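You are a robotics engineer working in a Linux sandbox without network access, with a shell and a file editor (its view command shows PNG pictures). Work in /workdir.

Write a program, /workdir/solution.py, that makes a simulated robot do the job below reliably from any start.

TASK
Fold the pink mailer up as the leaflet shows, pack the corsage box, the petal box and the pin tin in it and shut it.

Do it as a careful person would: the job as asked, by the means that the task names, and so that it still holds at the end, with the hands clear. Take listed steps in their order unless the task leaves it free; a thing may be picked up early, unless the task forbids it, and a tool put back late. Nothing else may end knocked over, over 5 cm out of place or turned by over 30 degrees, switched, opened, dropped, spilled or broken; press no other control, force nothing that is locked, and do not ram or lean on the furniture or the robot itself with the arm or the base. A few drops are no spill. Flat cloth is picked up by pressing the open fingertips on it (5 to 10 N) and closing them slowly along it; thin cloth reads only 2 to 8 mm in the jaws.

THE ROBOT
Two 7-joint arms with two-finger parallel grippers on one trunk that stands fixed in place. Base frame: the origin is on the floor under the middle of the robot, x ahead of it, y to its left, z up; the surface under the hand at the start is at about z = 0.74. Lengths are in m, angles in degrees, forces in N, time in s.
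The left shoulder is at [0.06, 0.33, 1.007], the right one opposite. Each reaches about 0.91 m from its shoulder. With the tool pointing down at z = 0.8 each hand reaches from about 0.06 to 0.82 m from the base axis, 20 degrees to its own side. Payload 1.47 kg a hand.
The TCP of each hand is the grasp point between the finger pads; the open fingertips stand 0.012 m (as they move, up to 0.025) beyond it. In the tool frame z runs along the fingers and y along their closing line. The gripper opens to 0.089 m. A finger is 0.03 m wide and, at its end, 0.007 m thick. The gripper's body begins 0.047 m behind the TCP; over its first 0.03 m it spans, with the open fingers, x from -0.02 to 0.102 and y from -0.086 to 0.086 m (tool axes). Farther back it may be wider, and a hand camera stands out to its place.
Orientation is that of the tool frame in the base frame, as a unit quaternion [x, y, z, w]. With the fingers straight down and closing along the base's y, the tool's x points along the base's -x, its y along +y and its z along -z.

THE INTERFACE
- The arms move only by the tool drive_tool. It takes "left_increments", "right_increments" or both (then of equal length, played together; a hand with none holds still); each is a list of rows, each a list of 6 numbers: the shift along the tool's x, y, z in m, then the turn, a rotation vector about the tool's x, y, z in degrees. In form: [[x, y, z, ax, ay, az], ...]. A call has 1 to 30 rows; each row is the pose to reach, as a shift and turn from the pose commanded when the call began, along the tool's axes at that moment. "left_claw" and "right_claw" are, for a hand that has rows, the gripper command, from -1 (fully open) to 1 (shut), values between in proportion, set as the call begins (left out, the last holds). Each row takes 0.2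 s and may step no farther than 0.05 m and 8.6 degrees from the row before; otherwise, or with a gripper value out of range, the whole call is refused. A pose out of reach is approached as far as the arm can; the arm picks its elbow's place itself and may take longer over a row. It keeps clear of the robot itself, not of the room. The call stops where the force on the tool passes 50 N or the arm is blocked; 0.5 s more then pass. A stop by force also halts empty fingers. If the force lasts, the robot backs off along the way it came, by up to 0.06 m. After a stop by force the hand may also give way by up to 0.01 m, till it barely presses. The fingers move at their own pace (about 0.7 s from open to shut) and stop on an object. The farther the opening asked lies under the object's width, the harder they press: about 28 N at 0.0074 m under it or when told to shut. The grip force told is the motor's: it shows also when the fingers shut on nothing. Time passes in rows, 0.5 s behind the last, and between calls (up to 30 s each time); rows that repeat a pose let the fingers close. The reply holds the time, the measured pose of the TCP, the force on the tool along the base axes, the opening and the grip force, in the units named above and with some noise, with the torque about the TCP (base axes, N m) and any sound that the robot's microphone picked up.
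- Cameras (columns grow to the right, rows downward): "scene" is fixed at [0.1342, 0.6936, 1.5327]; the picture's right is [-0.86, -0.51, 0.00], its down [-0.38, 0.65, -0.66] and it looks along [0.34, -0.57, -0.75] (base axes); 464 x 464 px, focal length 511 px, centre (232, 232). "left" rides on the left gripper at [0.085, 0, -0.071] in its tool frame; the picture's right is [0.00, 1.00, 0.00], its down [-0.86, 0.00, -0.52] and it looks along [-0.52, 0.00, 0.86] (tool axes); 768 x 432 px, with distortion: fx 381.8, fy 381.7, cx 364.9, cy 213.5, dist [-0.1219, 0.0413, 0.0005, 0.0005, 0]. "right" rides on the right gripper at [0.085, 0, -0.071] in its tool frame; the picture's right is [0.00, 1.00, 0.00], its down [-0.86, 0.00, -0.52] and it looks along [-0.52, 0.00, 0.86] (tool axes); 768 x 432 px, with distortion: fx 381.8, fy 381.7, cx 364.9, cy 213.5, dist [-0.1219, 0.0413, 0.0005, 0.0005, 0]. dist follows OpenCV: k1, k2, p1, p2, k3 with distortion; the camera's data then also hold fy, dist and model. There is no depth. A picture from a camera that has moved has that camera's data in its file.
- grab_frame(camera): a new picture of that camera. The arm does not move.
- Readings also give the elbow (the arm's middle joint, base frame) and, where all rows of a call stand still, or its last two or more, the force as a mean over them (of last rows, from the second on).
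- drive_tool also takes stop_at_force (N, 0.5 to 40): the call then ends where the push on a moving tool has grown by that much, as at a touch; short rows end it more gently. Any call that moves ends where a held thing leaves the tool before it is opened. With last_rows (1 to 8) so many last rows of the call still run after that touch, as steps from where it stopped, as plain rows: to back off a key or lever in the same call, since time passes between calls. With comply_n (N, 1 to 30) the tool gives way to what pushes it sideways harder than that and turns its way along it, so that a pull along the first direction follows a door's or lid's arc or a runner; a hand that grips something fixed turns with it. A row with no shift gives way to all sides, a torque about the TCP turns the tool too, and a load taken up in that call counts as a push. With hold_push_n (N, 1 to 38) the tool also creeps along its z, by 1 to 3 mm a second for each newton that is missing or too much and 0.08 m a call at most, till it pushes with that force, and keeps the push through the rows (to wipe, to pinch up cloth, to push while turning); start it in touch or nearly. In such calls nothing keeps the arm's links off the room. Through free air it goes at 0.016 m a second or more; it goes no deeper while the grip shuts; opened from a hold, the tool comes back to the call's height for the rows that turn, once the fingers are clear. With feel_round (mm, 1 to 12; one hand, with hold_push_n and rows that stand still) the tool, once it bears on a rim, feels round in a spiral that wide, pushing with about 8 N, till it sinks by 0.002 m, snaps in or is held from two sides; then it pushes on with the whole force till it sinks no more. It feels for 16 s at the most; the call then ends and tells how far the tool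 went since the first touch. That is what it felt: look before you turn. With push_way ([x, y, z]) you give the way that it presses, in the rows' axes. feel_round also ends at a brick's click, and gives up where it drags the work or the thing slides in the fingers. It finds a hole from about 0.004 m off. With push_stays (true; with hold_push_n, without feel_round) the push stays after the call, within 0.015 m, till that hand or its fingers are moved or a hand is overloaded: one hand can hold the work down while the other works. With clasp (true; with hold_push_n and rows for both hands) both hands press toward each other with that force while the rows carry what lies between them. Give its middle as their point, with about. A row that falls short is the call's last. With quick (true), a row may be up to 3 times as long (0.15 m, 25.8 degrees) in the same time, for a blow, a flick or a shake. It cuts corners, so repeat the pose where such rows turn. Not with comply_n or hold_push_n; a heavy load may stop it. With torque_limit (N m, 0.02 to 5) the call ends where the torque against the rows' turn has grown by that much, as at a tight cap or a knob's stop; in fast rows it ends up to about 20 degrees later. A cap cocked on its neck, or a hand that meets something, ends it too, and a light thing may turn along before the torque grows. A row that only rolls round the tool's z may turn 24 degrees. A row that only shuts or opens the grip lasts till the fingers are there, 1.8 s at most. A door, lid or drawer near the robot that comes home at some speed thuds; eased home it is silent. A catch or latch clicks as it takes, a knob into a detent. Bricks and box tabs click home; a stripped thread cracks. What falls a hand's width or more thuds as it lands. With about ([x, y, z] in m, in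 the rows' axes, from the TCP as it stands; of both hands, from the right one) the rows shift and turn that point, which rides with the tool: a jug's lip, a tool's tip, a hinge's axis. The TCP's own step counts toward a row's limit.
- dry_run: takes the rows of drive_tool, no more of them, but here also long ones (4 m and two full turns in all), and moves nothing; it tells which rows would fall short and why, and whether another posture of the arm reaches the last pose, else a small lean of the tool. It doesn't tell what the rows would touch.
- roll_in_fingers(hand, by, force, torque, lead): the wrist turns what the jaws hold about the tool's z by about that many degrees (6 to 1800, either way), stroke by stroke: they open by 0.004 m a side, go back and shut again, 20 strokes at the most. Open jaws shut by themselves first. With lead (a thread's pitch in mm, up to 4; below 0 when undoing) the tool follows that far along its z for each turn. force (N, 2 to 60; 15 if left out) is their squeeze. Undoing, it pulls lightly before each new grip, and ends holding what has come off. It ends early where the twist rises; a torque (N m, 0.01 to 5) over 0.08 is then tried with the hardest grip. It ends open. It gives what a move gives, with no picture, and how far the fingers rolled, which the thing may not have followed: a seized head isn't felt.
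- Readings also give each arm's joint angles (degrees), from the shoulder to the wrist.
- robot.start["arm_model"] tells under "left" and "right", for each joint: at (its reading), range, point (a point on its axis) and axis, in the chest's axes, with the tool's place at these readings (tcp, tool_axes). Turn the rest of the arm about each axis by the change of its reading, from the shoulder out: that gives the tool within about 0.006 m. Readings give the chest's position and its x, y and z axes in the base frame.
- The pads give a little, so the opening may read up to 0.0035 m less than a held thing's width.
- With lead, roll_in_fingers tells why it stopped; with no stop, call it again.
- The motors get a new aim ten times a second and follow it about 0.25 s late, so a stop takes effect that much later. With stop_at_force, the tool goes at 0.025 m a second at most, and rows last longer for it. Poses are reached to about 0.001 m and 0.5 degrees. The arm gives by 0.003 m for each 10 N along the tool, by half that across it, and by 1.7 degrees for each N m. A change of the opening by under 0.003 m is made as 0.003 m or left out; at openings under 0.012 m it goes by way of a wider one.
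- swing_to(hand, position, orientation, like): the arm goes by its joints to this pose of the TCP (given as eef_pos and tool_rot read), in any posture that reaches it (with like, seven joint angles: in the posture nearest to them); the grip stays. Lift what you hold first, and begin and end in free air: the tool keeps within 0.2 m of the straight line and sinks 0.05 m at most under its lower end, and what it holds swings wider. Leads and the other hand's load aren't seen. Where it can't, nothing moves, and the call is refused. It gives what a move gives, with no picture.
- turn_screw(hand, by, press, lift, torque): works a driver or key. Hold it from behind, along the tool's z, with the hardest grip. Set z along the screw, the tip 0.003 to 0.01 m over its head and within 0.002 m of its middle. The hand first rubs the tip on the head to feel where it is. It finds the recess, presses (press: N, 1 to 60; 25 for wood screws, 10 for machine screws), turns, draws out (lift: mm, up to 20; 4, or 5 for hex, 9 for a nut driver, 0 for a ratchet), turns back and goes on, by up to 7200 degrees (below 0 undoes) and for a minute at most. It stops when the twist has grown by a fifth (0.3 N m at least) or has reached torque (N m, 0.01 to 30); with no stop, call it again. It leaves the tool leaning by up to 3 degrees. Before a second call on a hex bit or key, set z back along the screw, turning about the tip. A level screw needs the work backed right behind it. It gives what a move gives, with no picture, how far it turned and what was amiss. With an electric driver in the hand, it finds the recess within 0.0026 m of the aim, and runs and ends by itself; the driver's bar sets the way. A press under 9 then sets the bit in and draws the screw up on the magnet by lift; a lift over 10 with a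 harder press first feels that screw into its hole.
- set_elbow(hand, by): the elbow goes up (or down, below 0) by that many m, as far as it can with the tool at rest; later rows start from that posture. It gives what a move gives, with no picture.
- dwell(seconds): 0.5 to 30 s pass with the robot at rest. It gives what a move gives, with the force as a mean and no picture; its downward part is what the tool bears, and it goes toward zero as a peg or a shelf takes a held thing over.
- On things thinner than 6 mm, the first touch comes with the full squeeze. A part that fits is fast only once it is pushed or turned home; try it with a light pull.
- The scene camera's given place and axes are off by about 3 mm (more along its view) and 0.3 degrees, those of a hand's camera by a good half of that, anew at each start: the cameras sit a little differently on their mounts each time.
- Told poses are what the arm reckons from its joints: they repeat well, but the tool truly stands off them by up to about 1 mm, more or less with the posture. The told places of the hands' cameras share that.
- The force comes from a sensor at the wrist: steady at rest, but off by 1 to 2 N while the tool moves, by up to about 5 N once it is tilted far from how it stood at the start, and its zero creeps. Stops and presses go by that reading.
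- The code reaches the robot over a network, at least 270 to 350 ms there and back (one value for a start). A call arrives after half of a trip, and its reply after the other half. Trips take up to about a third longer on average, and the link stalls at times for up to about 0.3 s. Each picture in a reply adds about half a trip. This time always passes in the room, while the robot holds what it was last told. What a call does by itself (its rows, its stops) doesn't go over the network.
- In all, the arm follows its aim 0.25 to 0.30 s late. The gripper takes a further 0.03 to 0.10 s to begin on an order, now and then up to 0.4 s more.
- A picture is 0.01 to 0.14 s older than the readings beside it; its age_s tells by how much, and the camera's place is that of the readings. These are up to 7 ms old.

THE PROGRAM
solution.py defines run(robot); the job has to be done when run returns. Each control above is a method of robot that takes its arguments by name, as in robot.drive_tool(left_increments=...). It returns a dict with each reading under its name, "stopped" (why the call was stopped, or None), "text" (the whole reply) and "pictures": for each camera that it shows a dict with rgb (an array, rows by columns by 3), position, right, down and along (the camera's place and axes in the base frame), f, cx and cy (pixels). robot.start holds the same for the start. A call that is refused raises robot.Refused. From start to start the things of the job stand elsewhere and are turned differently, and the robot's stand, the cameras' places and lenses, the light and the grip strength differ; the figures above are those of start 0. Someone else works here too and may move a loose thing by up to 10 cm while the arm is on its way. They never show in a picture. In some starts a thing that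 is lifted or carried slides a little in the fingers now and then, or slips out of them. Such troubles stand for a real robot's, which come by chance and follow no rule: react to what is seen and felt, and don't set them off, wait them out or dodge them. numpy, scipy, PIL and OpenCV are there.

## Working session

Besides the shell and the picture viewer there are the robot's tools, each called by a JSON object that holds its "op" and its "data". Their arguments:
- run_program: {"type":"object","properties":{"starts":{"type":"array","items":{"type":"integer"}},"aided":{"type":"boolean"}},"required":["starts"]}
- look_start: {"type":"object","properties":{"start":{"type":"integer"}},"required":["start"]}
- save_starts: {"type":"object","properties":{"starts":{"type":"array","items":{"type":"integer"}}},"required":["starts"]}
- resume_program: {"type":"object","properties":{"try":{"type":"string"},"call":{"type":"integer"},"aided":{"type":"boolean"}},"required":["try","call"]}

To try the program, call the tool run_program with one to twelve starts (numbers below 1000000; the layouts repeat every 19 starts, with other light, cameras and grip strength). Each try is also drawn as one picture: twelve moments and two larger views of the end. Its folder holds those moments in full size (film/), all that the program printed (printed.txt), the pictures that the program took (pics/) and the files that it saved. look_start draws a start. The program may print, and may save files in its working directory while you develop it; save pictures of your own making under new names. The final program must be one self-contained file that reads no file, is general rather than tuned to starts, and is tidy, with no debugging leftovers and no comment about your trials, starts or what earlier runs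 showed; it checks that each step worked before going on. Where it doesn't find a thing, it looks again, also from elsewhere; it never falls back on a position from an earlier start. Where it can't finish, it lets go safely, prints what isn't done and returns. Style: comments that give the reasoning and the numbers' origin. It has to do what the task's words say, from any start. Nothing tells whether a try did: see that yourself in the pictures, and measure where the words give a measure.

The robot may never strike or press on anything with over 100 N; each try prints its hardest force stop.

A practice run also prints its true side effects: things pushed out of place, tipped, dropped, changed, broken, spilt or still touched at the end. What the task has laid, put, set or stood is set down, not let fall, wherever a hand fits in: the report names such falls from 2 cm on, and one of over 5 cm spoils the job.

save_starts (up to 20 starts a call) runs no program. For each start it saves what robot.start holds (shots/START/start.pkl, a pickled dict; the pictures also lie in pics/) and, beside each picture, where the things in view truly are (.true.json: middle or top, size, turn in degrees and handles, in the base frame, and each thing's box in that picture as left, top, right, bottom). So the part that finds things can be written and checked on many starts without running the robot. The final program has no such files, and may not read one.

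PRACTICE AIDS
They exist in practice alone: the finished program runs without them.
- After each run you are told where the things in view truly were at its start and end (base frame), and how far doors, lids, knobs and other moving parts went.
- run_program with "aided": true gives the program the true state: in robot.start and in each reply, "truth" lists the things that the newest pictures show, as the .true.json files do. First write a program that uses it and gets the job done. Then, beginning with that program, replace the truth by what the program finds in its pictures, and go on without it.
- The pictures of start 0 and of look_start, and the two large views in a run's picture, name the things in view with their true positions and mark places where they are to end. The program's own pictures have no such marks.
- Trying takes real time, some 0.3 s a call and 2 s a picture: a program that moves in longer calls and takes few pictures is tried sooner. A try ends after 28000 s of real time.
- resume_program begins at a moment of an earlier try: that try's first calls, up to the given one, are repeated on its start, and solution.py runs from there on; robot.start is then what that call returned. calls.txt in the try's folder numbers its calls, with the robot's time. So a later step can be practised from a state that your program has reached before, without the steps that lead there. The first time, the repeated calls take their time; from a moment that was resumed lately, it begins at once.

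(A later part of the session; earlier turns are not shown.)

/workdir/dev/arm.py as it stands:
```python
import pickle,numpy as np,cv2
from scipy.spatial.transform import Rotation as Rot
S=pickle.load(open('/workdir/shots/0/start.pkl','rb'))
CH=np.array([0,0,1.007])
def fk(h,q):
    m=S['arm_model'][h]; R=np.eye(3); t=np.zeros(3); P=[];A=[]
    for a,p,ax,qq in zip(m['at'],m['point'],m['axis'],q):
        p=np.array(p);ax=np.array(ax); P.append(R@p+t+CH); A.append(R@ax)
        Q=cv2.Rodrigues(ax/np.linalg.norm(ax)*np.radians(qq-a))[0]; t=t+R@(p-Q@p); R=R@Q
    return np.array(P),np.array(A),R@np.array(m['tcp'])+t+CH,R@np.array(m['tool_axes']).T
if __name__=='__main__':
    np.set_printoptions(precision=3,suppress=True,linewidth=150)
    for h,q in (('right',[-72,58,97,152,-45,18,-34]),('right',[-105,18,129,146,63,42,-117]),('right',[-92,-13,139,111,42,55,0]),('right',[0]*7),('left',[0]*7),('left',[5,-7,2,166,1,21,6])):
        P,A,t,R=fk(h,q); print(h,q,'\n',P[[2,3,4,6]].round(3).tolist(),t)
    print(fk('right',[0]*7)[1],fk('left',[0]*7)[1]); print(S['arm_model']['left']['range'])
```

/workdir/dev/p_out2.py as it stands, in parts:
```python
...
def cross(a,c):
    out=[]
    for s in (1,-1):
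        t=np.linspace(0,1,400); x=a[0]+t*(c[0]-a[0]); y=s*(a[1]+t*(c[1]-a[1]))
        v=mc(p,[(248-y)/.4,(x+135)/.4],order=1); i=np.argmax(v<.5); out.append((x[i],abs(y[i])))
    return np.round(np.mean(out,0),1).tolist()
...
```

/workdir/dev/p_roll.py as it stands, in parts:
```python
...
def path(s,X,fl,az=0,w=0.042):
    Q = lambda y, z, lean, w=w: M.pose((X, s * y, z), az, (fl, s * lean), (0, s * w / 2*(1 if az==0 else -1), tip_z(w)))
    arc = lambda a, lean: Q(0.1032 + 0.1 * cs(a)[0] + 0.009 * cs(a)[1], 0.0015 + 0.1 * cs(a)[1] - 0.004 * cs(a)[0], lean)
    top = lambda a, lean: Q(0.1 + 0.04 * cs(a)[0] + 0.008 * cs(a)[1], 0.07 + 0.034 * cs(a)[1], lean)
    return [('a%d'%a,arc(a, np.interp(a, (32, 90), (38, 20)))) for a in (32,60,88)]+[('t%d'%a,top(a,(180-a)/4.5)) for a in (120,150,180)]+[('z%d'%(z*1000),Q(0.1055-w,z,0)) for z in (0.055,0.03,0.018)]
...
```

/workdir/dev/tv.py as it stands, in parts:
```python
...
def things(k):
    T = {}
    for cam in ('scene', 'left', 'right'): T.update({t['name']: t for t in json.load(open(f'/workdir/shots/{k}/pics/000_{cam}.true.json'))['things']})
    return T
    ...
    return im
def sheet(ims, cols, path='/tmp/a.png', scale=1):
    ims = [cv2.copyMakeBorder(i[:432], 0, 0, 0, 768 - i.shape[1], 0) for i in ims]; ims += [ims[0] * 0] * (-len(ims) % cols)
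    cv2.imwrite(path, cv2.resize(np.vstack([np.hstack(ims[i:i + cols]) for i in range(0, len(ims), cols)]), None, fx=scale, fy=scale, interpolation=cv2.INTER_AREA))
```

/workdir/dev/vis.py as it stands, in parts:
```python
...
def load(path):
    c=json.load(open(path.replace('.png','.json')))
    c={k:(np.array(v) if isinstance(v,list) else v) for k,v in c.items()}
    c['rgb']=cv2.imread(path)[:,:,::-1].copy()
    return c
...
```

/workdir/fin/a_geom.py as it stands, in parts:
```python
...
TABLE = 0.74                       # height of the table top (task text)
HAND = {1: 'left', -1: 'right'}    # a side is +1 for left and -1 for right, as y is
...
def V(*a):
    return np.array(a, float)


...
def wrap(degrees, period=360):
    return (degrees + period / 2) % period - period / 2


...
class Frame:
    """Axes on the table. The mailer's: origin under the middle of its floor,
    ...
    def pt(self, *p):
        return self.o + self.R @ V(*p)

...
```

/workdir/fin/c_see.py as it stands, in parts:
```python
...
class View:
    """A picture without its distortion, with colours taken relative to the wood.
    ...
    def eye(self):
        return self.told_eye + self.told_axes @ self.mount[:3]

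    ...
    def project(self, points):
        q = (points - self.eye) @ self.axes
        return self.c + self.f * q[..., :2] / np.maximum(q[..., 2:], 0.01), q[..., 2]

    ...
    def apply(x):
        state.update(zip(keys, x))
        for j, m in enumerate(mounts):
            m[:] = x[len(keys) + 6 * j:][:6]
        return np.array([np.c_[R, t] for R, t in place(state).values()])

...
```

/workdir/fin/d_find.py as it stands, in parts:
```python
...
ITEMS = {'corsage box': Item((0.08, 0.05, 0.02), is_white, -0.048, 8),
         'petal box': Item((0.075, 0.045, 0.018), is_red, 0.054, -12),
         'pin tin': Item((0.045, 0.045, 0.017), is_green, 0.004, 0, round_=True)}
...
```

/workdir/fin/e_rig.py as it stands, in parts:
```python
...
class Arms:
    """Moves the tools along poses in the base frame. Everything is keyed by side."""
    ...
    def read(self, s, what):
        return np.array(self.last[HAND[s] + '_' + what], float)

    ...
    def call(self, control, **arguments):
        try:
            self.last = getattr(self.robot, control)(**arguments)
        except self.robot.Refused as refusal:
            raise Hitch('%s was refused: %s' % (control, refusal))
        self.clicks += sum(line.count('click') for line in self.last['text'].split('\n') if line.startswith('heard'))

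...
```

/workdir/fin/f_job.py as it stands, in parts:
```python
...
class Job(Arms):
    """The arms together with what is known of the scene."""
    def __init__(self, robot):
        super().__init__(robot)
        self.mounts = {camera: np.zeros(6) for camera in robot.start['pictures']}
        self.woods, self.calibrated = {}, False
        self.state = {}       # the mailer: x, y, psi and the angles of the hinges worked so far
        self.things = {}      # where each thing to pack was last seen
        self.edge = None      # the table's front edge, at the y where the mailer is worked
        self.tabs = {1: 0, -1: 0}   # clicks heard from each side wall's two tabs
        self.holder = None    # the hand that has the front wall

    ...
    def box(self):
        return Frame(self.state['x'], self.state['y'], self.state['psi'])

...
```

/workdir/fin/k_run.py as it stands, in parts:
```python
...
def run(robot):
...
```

```bash
cd /workdir && cat > dev/mock.py <<'E'
"""Kinematic stand-in with least-norm joints: mock.py START EDGE [-v]"""
import glob,pickle,numpy as np,sys,json,traceback
sys.path.insert(0,'/workdir/dev')
from arm import fk
exec(''.join(open(f).read() for f in sorted(glob.glob('/workdir/fin/*.py'))))
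K=int(sys.argv[1]); EDGE=float(sys.argv[2]); VERB='-v' in sys.argv
def jac(h,q):
    P,A,t,R=fk(h,q); return np.r_[np.cross(A,t-P).T,A.T],t,R,P,A
def solve(h,q,tt,RR,n=3):
    for _ in range(n):
        J,t,R,P,A=jac(h,q); e=np.r_[tt-t,Rot.from_matrix(RR@R.T).as_rotvec()]
        d=np.degrees(J.T@np.linalg.solve(J@J.T+2e-5*np.eye(6),e)); q=q+d*min(1,15/(abs(d).max()+1e-9))
    return q,np.linalg.norm(e[:3])
def swivel(P):
    u=P[4]-P[0]; u/=np.linalg.norm(u); e=P[3]-P[0]; e-=u*(e@u); z=V(0,0,1)-u*u[2]
    return math.degrees(math.atan2(np.cross(z,e)@u,z@e))
def chain(h,q):
    P,A,t,R=fk(h,q); pts=[P[0],P[3],P[4],P[6],t-0.06*R[:,2]]
    return np.concatenate([np.linspace(a,b,8) for a,b in zip(pts,pts[1:])])
class R:
    class Refused(Exception): pass
    def __init__(s,k):
        s.start=pickle.load(open(f'/workdir/shots/{k}/start.pkl','rb')); s.l=dict(s.start); s.n=s.rows=s.pics=s.extra=0
        s.q={h:V(*s.l[h+'_joint angles']) for h in ('left','right')}; s.reset()
    def reset(s): s.st={}
    def note(s,k,v,f=min): s.st[k]=f(s.st.get(k,v),v); s.call[k]=f(s.call.get(k,v),v)
    def watch(s,h,err=0):
        q=s.q[h]; P,A,t,Rm=fk(h,q); c=h[0]
        s.note(c+'.sw',abs(swivel(P)),max); s.note(c+'.j4',q[3],max); s.note(c+'.j4min',q[3]); s.note(c+'.odd',abs(q[[0,2,4]]).max(),max);s.note(c+'.j7',abs(q[6]),max); s.note(c+'.j6',q[5])
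        s.note(c+'.ey',1000*abs(P[2:5,1]).max(),max); s.note(c+'.ez',1000*P[3:5,2].min()); s.note(c+'.err',1000*err,max)
        s.l[h+'_joint angles']=q.tolist(); s.l[h+'_elbow']=P[3].tolist()
    def out(s,name):
        s.n+=1
        if VERB:
            fr=[x for x in traceback.extract_stack() if x.name not in ('f','call','play','go','both','<module>','<lambda>','grip','release','out','drive_tool','swing_to','set_elbow')][-1]
            print('   ',s.n,name,fr.name,fr.lineno,*[np.round(s.q[h]).astype(int).tolist() for h in s.q],show(s.call))
        return dict(s.l,stopped=None,text='heard: click, click' if name=='d' and s.touch==18 else '')
    def drive_tool(s,stop_at_force=None,**kw):
        s.call={}; s.touch=stop_at_force; hs=[h for h in s.q if h+'_increments' in kw]; n=len(kw[hs[0]+'_increments']); assert 1<=n<=30
        st={h:(V(*s.l[h+'_eef_pos']),Rot.from_quat(s.l[h+'_tool_rot'])) for h in hs}; prev={h:np.zeros(6) for h in hs}
        for i in range(n):
            for h in hs:
                r=V(*kw[h+'_increments'][i]); p,Q=st[h]
                assert np.linalg.norm(r[:3]-prev[h][:3])<=0.05 and np.degrees((Rot.from_rotvec(prev[h][3:],degrees=True).inv()*Rot.from_rotvec(r[3:],degrees=True)).magnitude())<=8.6,(h,r,prev)
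                prev[h]=r; s.l[h+'_eef_pos']=p+Q.apply(r[:3]); T=Q*Rot.from_rotvec(r[3:],degrees=True); s.l[h+'_tool_rot']=T.as_quat()
                q0=s.q[h]; s.q[h],e=solve(h,q0,s.l[h+'_eef_pos'],T.as_matrix(),4); s.watch(h,e); s.note(h[0]+'.dq',abs(s.q[h]-q0).max(),max)
            a,b=(chain(h,s.q[h]) for h in s.q); s.note('gap',1000*np.linalg.norm(a[:,None]-b,axis=2).min())
        for h in hs:
            if h+'_claw' in kw:
                w=(1-kw[h+'_claw'])/2*0.0889; names=[f.name for f in traceback.extract_stack()]
                s.l[h+'_opening']=max(w,0.002) if 'pack' not in names and 'fold_wing' not in names or 'pinch' in names else w+0.008 if 'pack' in names else max(w,0.006)
        s.rows+=n; return s.out('d')
    def swing_to(s,hand,position,orientation,like):
        s.call={}; s.extra+=1; s.l[hand+'_eef_pos']=position; s.l[hand+'_tool_rot']=orientation
        s.q[hand],e=solve(hand,V(*like),V(*position),Rot.from_quat(orientation).as_matrix(),60); s.watch(hand,e); return s.out('SWING')
    def set_elbow(s,hand,by):
        s.call={}; s.extra+=1; q=s.q[hand]; z0=fk(hand,q)[0][3,2]
        for _ in range(200):
            J,t,Rm,P,A=jac(hand,q); n=np.linalg.svd(J)[2][-1]; g=np.r_[np.cross(A[:3],P[3]-P[:3])[:,2],np.zeros(4)]@n
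            q2=solve(hand,q+1.5*n*np.sign(g*by),V(*s.l[hand+'_eef_pos']),Rot.from_quat(s.l[hand+'_tool_rot']).as_matrix())[0]; z=fk(hand,q2)[0][3,2]
            if (z-P[3,2])*by<=0 or abs(z-z0)>abs(by) or abs(q2[[0,2,4,6]]).max()>172: break
            q=q2
        s.q[hand]=q; s.watch(hand); return s.out('ELBOW')
    def dwell(s,**kw): s.call={}; return s.out('w')
    def grab_frame(s,camera): s.pics+=1; return dict(s.l)
LIM={'sw':45,'j4':160,'j4min':-45,'odd':160,'j7':165,'j6':-8,'ey':450,'ez':-900,'err':1,'dq':20,'gap':-130}
def show(st): return ' '.join('%s=%.0f'%(k,v) for k,v in st.items() if (v>LIM[k.split('.')[-1]] if LIM[k.split('.')[-1]]>0 else v<-LIM[k.split('.')[-1]]) and not (k=='l.ey' and v<600))
TR={t['name']:t for f in glob.glob(f'/workdir/shots/{K}/pics/*.true.json') for t in (lambda d:d if isinstance(d,list) else d.get('things',d))(json.load(open(f)))}
def st(n): t=TR[n]; c=t.get('centre',t.get('middle')); return dict(x=c[0],y=c[1],psi=wrap(t['yaw']+90),match=1,whole=True,near=True)
Job.view=lambda s,c,r=None: (r or s.robot.grab_frame(camera=c))
def fit(self,views,expect=None,sweeps=None): self.state.update(expect or {}); return True
Job.fit=fit
def table_edge(v,y): return Frame(EDGE,y,0)
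def fit_edges(v,s,sp,m=()): return (s,{},1,100)
def search_mailer(v,s): return s or {k:st('pink mailer')[k] for k in ('x','y','psi')}
def note_things(job,v):
    if CUR[0]: p=job.box.pt(0,ITEMS[CUR[0]].y,0); job.things[CUR[0]]=dict(x=p[0],y=p[1],psi=job.box.psi); DONE[CUR[0]]=job.things[CUR[0]]; job.things.update(DONE)
    else: job.things.update({n:st(n) for n in ITEMS})
CUR=[0]; DONE={}
def find_item(v,i): return st(CUR[0])
def pack(job,n,_p=pack): CUR[0]=n; _p(job,n)
def tr(fn):
    def f(job,*a):
        n,rows=r.n,r.rows; r.reset(); fn(job,*a); print('%-14s %3d %3d'%(fn.__name__[:11]+str(a[0])[:2] if a else fn.__name__,r.n-n,r.rows-rows),show(r.st))
    return f
for n in 'survey calibrate lift_front crease_front fold_back fold_ears raise_side square_back roll_side pack fold_lid_parts shut_lid'.split(): globals()[n]=tr(globals()[n])
r=R(K); run(r); print(r.n,'calls',r.rows,'rows',r.pics,'pics',r.extra,'extra')
E
time python dev/mock.py 0 0.209
```

```text
survey           3   9 
calibrate        8  67 l.j4=166
lift_front      11 111 l.j4=170 l.ey=605 r.sw=53 r.j4=165 r.odd=184 r.j6=1 gap=120
crease_fron0.    6  69 l.ey=603 r.odd=329 r.j6=-2 r.err=18 r.dq=49
fold_back0.     26 130 l.j7=175 l.ey=652 l.ez=891 r.odd=200
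fold_ears1      16 107 l.j4=168 l.j7=215 l.j6=5 l.ey=608 r.odd=195
fold_ears-1     18 117 r.odd=205 r.j7=195 r.j6=1 r.dq=25
raise_side-1     7  62 r.sw=66 r.odd=275 r.j6=-33 r.ey=549 r.err=13 r.dq=60
raise_side1     13  83 l.ey=624 r.sw=46 r.odd=272 r.j6=-6 r.ey=512
roll_side1      14 122 r.odd=226 r.j6=4 l.sw=110 l.j4=165 l.j7=248 l.j6=-96 l.ey=626 l.err=41 l.dq=60
roll_side-1     20 143 r.sw=96 r.odd=288 r.j7=203 r.j6=-71 r.ey=537 l.sw=107 l.j7=243 l.j6=-90 l.ey=612
packco          12 100 l.sw=110 l.j7=245 l.j6=-94 l.ey=624 r.sw=93 r.j4min=27 r.odd=287 r.j7=295 r.j6=-105 r.ey=521 r.err=101 r.dq=31
packpe          12 111 l.sw=110 l.j7=245 l.j6=-94 l.ey=624 r.sw=96 r.j4min=13 r.odd=288 r.j7=300 r.j6=-104 r.ey=470 r.err=105 r.dq=30
packpi          12  90 l.sw=110 l.j7=245 l.j6=-94 l.ey=624 r.sw=94 r.j4min=-85 r.odd=278 r.j7=297 r.j6=-106 r.err=105 r.dq=30
fold_lid_parts  34 189 l.sw=143 l.j4min=-44 l.odd=168 l.j7=311 l.j6=-124 l.ey=671 l.err=65 l.dq=30 r.sw=134 r.j4min=-71 r.odd=344 r.j7=287 r.j6=-106 r.ey=499 r.err=48 r.dq=30
shut_lid        11 152 r.j4min=-105 r.odd=342 r.j7=315 r.j6=-82 r.ez=866 l.sw=150 l.j4min=-77 l.j7=311 l.j6=-122 l.ey=671 l.err=33
The mailer is folded, packed and shut.
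235 calls 1700 rows 63 pics 3 extra
real	0m3.757s
user	0m3.818s
sys	0m0.060s
```

```bash
cd /workdir && python - <<'E'
p='dev/mock.py'; s=open(p).read()
s=s.replace("r=R(K); run(r)","""if '-auto' in sys.argv:
    _play=Arms.play
    def play(self,paths,*a,**k):
        for s in paths:
            if abs(swivel(fk(HAND[s],r.q[HAND[s]])[0]))>12: self.call('set_elbow',hand=HAND[s],by=0.3)
        return _play(self,paths,*a,**k)
    Arms.play=play
r=R(K); run(r)""")
open(p,'w').write(s)
E
python dev/mock.py 0 0.209 -auto
```

```text
survey           3   9 
calibrate        9  67 l.j4=166
lift_front      12 111 l.j4=170 l.ey=605 r.dq=24 gap=120
crease_fron0.    7  69 l.ey=603 r.sw=52 r.odd=183 r.j6=-3 r.ey=552 r.err=8 r.dq=54
fold_back0.     28 130 r.odd=193 l.j7=169 l.ey=649 l.ez=890
fold_ears1      16 107 l.j4=168 l.j7=215 l.j6=5 l.ey=608 r.odd=188
fold_ears-1     24 117 r.odd=276 r.j7=195 r.j6=-9 r.ey=483
raise_side-1    13  62 r.sw=88 r.odd=280 r.j6=-62 r.ey=583 r.err=2
raise_side1     20  83 l.ey=624 r.odd=276 r.j6=-6 r.ey=480
roll_side1      16 122 r.odd=223 r.j6=4 l.sw=85 l.j4=165 l.odd=167 l.j7=264 l.j6=-88 l.ey=637 l.err=41 l.dq=60
roll_side-1     40 143 r.odd=284 r.j7=294 r.j6=-51 r.ey=466 r.dq=25 l.sw=85 l.j7=264 l.j6=-88 l.ey=637
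packco          19 100 l.sw=84 l.j7=263 l.j6=-85 l.ey=637 r.sw=89 r.j4min=25 r.odd=272 r.j7=300 r.j6=-104 r.err=99 r.dq=27
packpe          24 111 l.sw=84 l.j7=263 l.j6=-85 l.ey=637 r.sw=96 r.j4min=13 r.odd=288 r.j7=300 r.j6=-104 r.ey=471 r.err=105 r.dq=30
packpi          24  90 l.sw=84 l.j7=263 l.j6=-85 l.ey=637 r.sw=94 r.j4min=-85 r.odd=278 r.j7=297 r.j6=-106 r.err=105 r.dq=30
fold_lid_parts  69 189 l.sw=136 l.j4min=-44 l.odd=167 l.j7=311 l.j6=-123 l.ey=671 l.err=66 r.sw=134 r.j4min=-71 r.odd=344 r.j7=287 r.j6=-106 r.ey=499 r.err=48 l.dq=30 r.dq=30
shut_lid        23 152 r.j4min=-105 r.odd=342 r.j7=315 r.j6=-82 r.ez=866 l.sw=149 l.j4min=-76 l.odd=173 l.j7=311 l.j6=-122 l.ey=671 l.err=33
The mailer is folded, packed and shut.
363 calls 1700 rows 63 pics 131 extra
```

```bash
cd /workdir && python dev/mock.py 0 0.209 -v | awk '{k=$3" "$4; if(k!=p || 1) print; p=k}' | sed -n '12,75p' | cut -c1-170 | sed 's/, /,/g'
```

```text
    11 d calibrate 929 [26,-21,-26,145,-11,54,-157] [14,17,37,110,-12,58,-109] 
calibrate        8  67 l.j4=166
    12 d lift_front 967 [20,-2,6,158,26,32,-42] [-30,-43,115,142,-10,3,12] r.j4=165 r.j6=3
    13 d lift_front 969 [20,-2,6,158,26,32,-42] [-33,-46,119,141,-10,1,14] r.j6=1
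    14 d lift_front 970 [23,-7,8,165,32,29,-43] [-33,-46,119,141,-10,1,14] l.j4=165
    15 d lift_front 971 [23,-7,8,165,32,29,-43] [-26,-57,113,140,-9,3,16] r.sw=52 r.j6=2 gap=120
    16 d lift_front 973 [23,-7,8,165,32,29,-43] [-26,-58,114,140,-9,3,18] r.sw=53 r.j6=3 gap=122
    17 d pinch 686 [23,-7,8,165,32,29,-43] [-26,-58,114,140,-9,3,18] r.sw=53 r.j6=3 gap=128
    18 d lift_front 976 [11,-12,-62,135,24,94,-144] [-26,-58,114,140,-9,3,18] l.j4=170 l.ey=605
    19 d lift_front 977 [11,-12,-62,135,24,94,-144] [-112,-16,178,132,19,19,-41] r.sw=47 r.odd=184 r.j6=1
    20 d lift_front 981 [11,-12,-62,135,24,94,-144] [-117,-19,177,125,21,24,-48] r.odd=178
    21 d lift_front 982 [11,-12,-62,135,24,94,-144] [-116,-12,175,124,16,33,-43] r.odd=177
    22 d park 784 [11,-12,-62,135,24,94,-144] [-133,16,158,149,72,45,-119] r.odd=177
lift_front      11 111 l.j4=170 l.ey=605 r.sw=53 r.j4=165 r.odd=184 r.j6=1 gap=120
    23 d crease_front 1003 [31,22,-25,125,37,59,-109] [-229,45,304,127,7,11,-8] r.odd=304 r.j6=2 r.err=1 r.dq=34
    24 d crease_front 1006 [31,24,-24,125,38,58,-111] [-229,45,304,127,7,11,-8] 
    25 d crease_front 1007 [31,24,-24,125,38,58,-111] [-268,34,328,117,10,16,-31] r.odd=328
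    26 d crease_front 1009 [31,24,-24,125,38,58,-111] [-269,35,329,117,10,15,-32] r.odd=329
    27 d crease_front 1012 [31,24,-24,125,38,58,-111] [-225,35,294,126,0,19,-11] r.odd=328
    28 d crease_front 1013 [7,7,-53,124,39,99,-149] [-155,15,178,148,75,51,-121] l.ey=603 r.odd=290 r.j6=-2 r.err=18 r.dq=49
crease_fron0.    6  69 l.ey=603 r.odd=329 r.j6=-2 r.err=18 r.dq=49
    29 d hold 793 [7,7,-53,124,39,99,-149] [-142,-5,200,130,48,23,-74] l.ey=603 r.odd=200
    30 d hold 798 [7,7,-53,124,39,99,-149] [-136,-17,195,127,30,17,-60] r.odd=199
    31 d hold 799 [7,7,-53,124,39,99,-149] [-138,-25,198,126,34,10,-65] r.odd=198
    32 d pinch 686 [7,7,-53,124,39,99,-149] [-138,-25,198,126,34,10,-65] r.odd=198
    33 d hold 802 [7,7,-53,124,39,99,-149] [-138,-25,198,126,34,10,-65] r.odd=198
    34 d fold_back 1051 [-4,57,-42,79,75,126,-30] [-142,-10,194,113,30,48,-54] l.ey=610 r.odd=197
    35 d fold_back 1052 [-3,64,-39,79,77,121,-35] [-142,-10,194,113,30,48,-54] l.ey=603
    36 d fold_back 1053 [5,59,-39,89,78,117,-36] [-142,-10,194,113,30,48,-54] 
    37 d pinch 686 [5,59,-39,89,78,117,-36] [-142,-10,194,113,30,48,-54] 
    38 d move 1045 [6,54,-39,95,83,110,-63] [-139,-16,195,123,32,26,-61] r.odd=195
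    39 d move 1045 [8,45,-40,114,88,106,-108] [-138,-25,198,126,35,10,-66] r.odd=198
    40 d move 1045 [5,37,-41,132,85,114,-160] [-138,-25,198,126,35,10,-66] r.odd=198
    41 d move 1045 [2,40,-42,138,79,115,-171] [-138,-25,198,126,35,10,-66] l.j7=171 r.odd=198
    42 d move 1045 [2,41,-41,138,79,115,-172] [-138,-25,198,126,35,10,-66] l.j7=172 r.odd=198
    43 d move 1045 [2,42,-41,137,79,115,-172] [-138,-25,198,126,35,10,-66] l.j7=172 r.odd=198
    44 d move 1045 [1,43,-40,137,79,116,-173] [-138,-25,198,126,35,10,-66] l.j7=173 l.ez=900 r.odd=198
    45 d move 1045 [1,44,-40,137,79,116,-174] [-138,-25,198,126,35,10,-66] l.j7=174 l.ez=896 r.odd=198
    46 d move 1045 [1,44,-40,137,80,116,-174] [-138,-25,198,126,35,10,-66] l.j7=174 l.ez=891 r.odd=198
    47 d move 1045 [4,37,-41,132,84,114,-161] [-138,-25,198,126,35,10,-66] l.j7=173 l.ez=897 r.odd=198
    48 d move 1045 [2,40,-39,131,85,118,-175] [-138,-25,198,126,35,10,-66] l.j7=175 r.odd=198
    49 d move 1045 [6,36,-42,131,85,112,-153] [-138,-25,198,126,35,10,-66] l.j7=169 r.odd=198
    50 d fold_back 1076 [-6,38,-49,122,72,124,-151] [-138,-25,198,126,35,10,-66] l.ey=652
    51 SWING swing 697 [-21,5,-24,124,37,96,-147] [-138,-25,198,126,35,10,-66] l.ey=604
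    52 d let_go 809 [-21,5,-24,124,37,96,-147] [-137,-24,198,126,34,11,-66] r.odd=198
    53 d let_go 810 [-21,5,-24,124,37,96,-147] [-134,-9,191,125,26,27,-55] r.odd=198
    54 d fold_back 1079 [-21,5,-24,124,37,96,-147] [-139,-5,196,130,49,23,-75] r.odd=196
fold_back0.     26 130 l.j7=175 l.ey=652 l.ez=891 r.odd=200
    55 d hold 793 [-21,5,-24,124,37,96,-147] [-139,-5,196,130,49,23,-75] l.ey=604 r.odd=196
    56 d hold 798 [-21,5,-24,124,37,96,-147] [-140,-16,200,129,65,14,-93] r.odd=200
    57 d hold 799 [-21,5,-24,124,37,96,-147] [-143,-24,204,126,78,9,-109] r.odd=204
    58 d pinch 686 [-21,5,-24,124,37,96,-147] [-143,-24,204,126,78,9,-109] r.odd=204
    59 d hold 802 [-21,5,-24,124,37,96,-147] [-143,-24,204,126,78,9,-109] r.odd=204
    60 d drag 816 [-21,5,-24,124,37,96,-147] [-143,-30,196,117,63,16,-100] r.odd=203
    61 d let_go 809 [-21,5,-24,124,37,96,-147] [-143,-29,195,117,63,17,-100] r.odd=195
    62 d let_go 810 [-21,5,-24,124,37,96,-147] [-139,-15,188,118,48,28,-81] r.odd=195
    63 d hold 793 [-19,16,-21,111,44,98,-143] [-139,-13,188,118,46,30,-78] l.ey=607 r.odd=188
    64 d hold 798 [-19,16,-21,111,44,98,-143] [-140,-22,191,118,57,21,-91] r.odd=191
    65 d hold 799 [-19,16,-21,111,44,98,-143] [-143,-29,195,117,64,17,-100] r.odd=195
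    66 d pinch 686 [-19,16,-21,111,44,98,-143] [-143,-29,195,117,64,17,-100] r.odd=195
    67 d hold 802 [-19,16,-21,111,44,98,-143] [-143,-30,195,116,64,16,-101] r.odd=195
    68 d fold_ears 1117 [-15,58,-6,70,44,91,-180] [-143,-30,195,116,64,16,-101] l.j7=180 l.ey=603
    69 d fold_ears 1120 [-14,48,-7,88,44,86,-186] [-143,-30,195,116,64,16,-101] l.j7=186
    70 d fold_ears 1121 [11,13,2,143,61,5,-192] [-143,-30,195,116,64,16,-101] l.j7=215 l.j6=5
```

```bash
cd /workdir && cat dev/tv.py | head -40; cat > dev/t8.py <<'E'
exec(open('/workdir/dev/tv.py').read())
import pickle
ims=[]
for k in range(19):
    s=pickle.load(open(f'shots/{k}/start.pkl','rb')); v=View(s['pictures']['scene'],np.zeros(6))
    X,Y=np.meshgrid(np.arange(1.15,0.1,-0.005),np.arange(0.8,-0.9,-0.005),indexing='ij')
    uv,d=v.project(np.stack([X,Y,np.full(X.shape,TABLE)],-1)); im=cv2.remap(v.rgb,*uv.astype(np.float32).transpose(2,0,1),cv2.INTER_LINEAR)
    for y in (-0.5,-0.6,-0.7): im[::4,int((0.8-y)/0.005)]=(0,255,255)
    for x in (0.7,0.8,0.9): im[int((1.15-x)/0.005),::4]=(0,255,255)
    cv2.putText(im,str(k),(5,20),0,0.6,(255,255,0),2); ims.append(im)
ims.append(ims[0]*0)
cv2.imwrite('/tmp/a.png',np.vstack([np.hstack(ims[i:i+4]) for i in range(0,20,4)])[...,::-1])
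E
python dev/t8.py
```

```text
"""offline helpers on top of fin/"""
import glob, json, time, pickle, sys
for f in sorted(glob.glob('/workdir/fin/[a-d]_*.py')): exec(compile(open(f).read(), f, 'exec'))
np.set_printoptions(precision=2, suppress=True, linewidth=200)
def pic(path):
    c = json.load(open(path.replace('.png', '.json'))); c['rgb'] = cv2.imread(path)[:, :, ::-1].copy(); return c
def view(path, wood=None, mount=None, blocks=()):
    p = pic(path); cam = path.split('_')[-1][:-4]
    return View(p, np.zeros(6) if mount is None else mount, wood, blocks)
def things(k):
    T = {}
    for cam in ('scene', 'left', 'right'): T.update({t['name']: t for t in json.load(open(f'/workdir/shots/{k}/pics/000_{cam}.true.json'))['things']})
    return T
def true_state(T):
    m = T['pink mailer']; return dict(x=m['centre'][0], y=m['centre'][1], psi=wrap(m['yaw'] + 90))
def draw(v, state, layer=False):
    im = (v.rgb[..., ::-1] if not layer else (np.dstack([v.pink * 0, v.wood * .5, v.pink]) * 255).astype(np.uint8)).copy()
    _, _, uv, n = rim_points(v, state)
    if len(uv):
        off, ok = find_edges(v, uv, n, 3)
        for p, o, k in zip(uv, off, ok): cv2.circle(im, tuple(np.round(p * 16).astype(int).tolist()), 14, (0, 255, 0) if k and abs(o) < 2 else (255, 0, 0), -1, cv2.LINE_AA, 4)
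    return im
def sheet(ims, cols, path='/tmp/a.png', scale=1):
    ims = [cv2.copyMakeBorder(i[:432], 0, 0, 0, 768 - i.shape[1], 0) for i in ims]; ims += [ims[0] * 0] * (-len(ims) % cols)
    cv2.imwrite(path, cv2.resize(np.vstack([np.hstack(ims[i:i + cols]) for i in range(0, len(ims), cols)]), None, fx=scale, fy=scale, interpolation=cv2.INTER_AREA))
```

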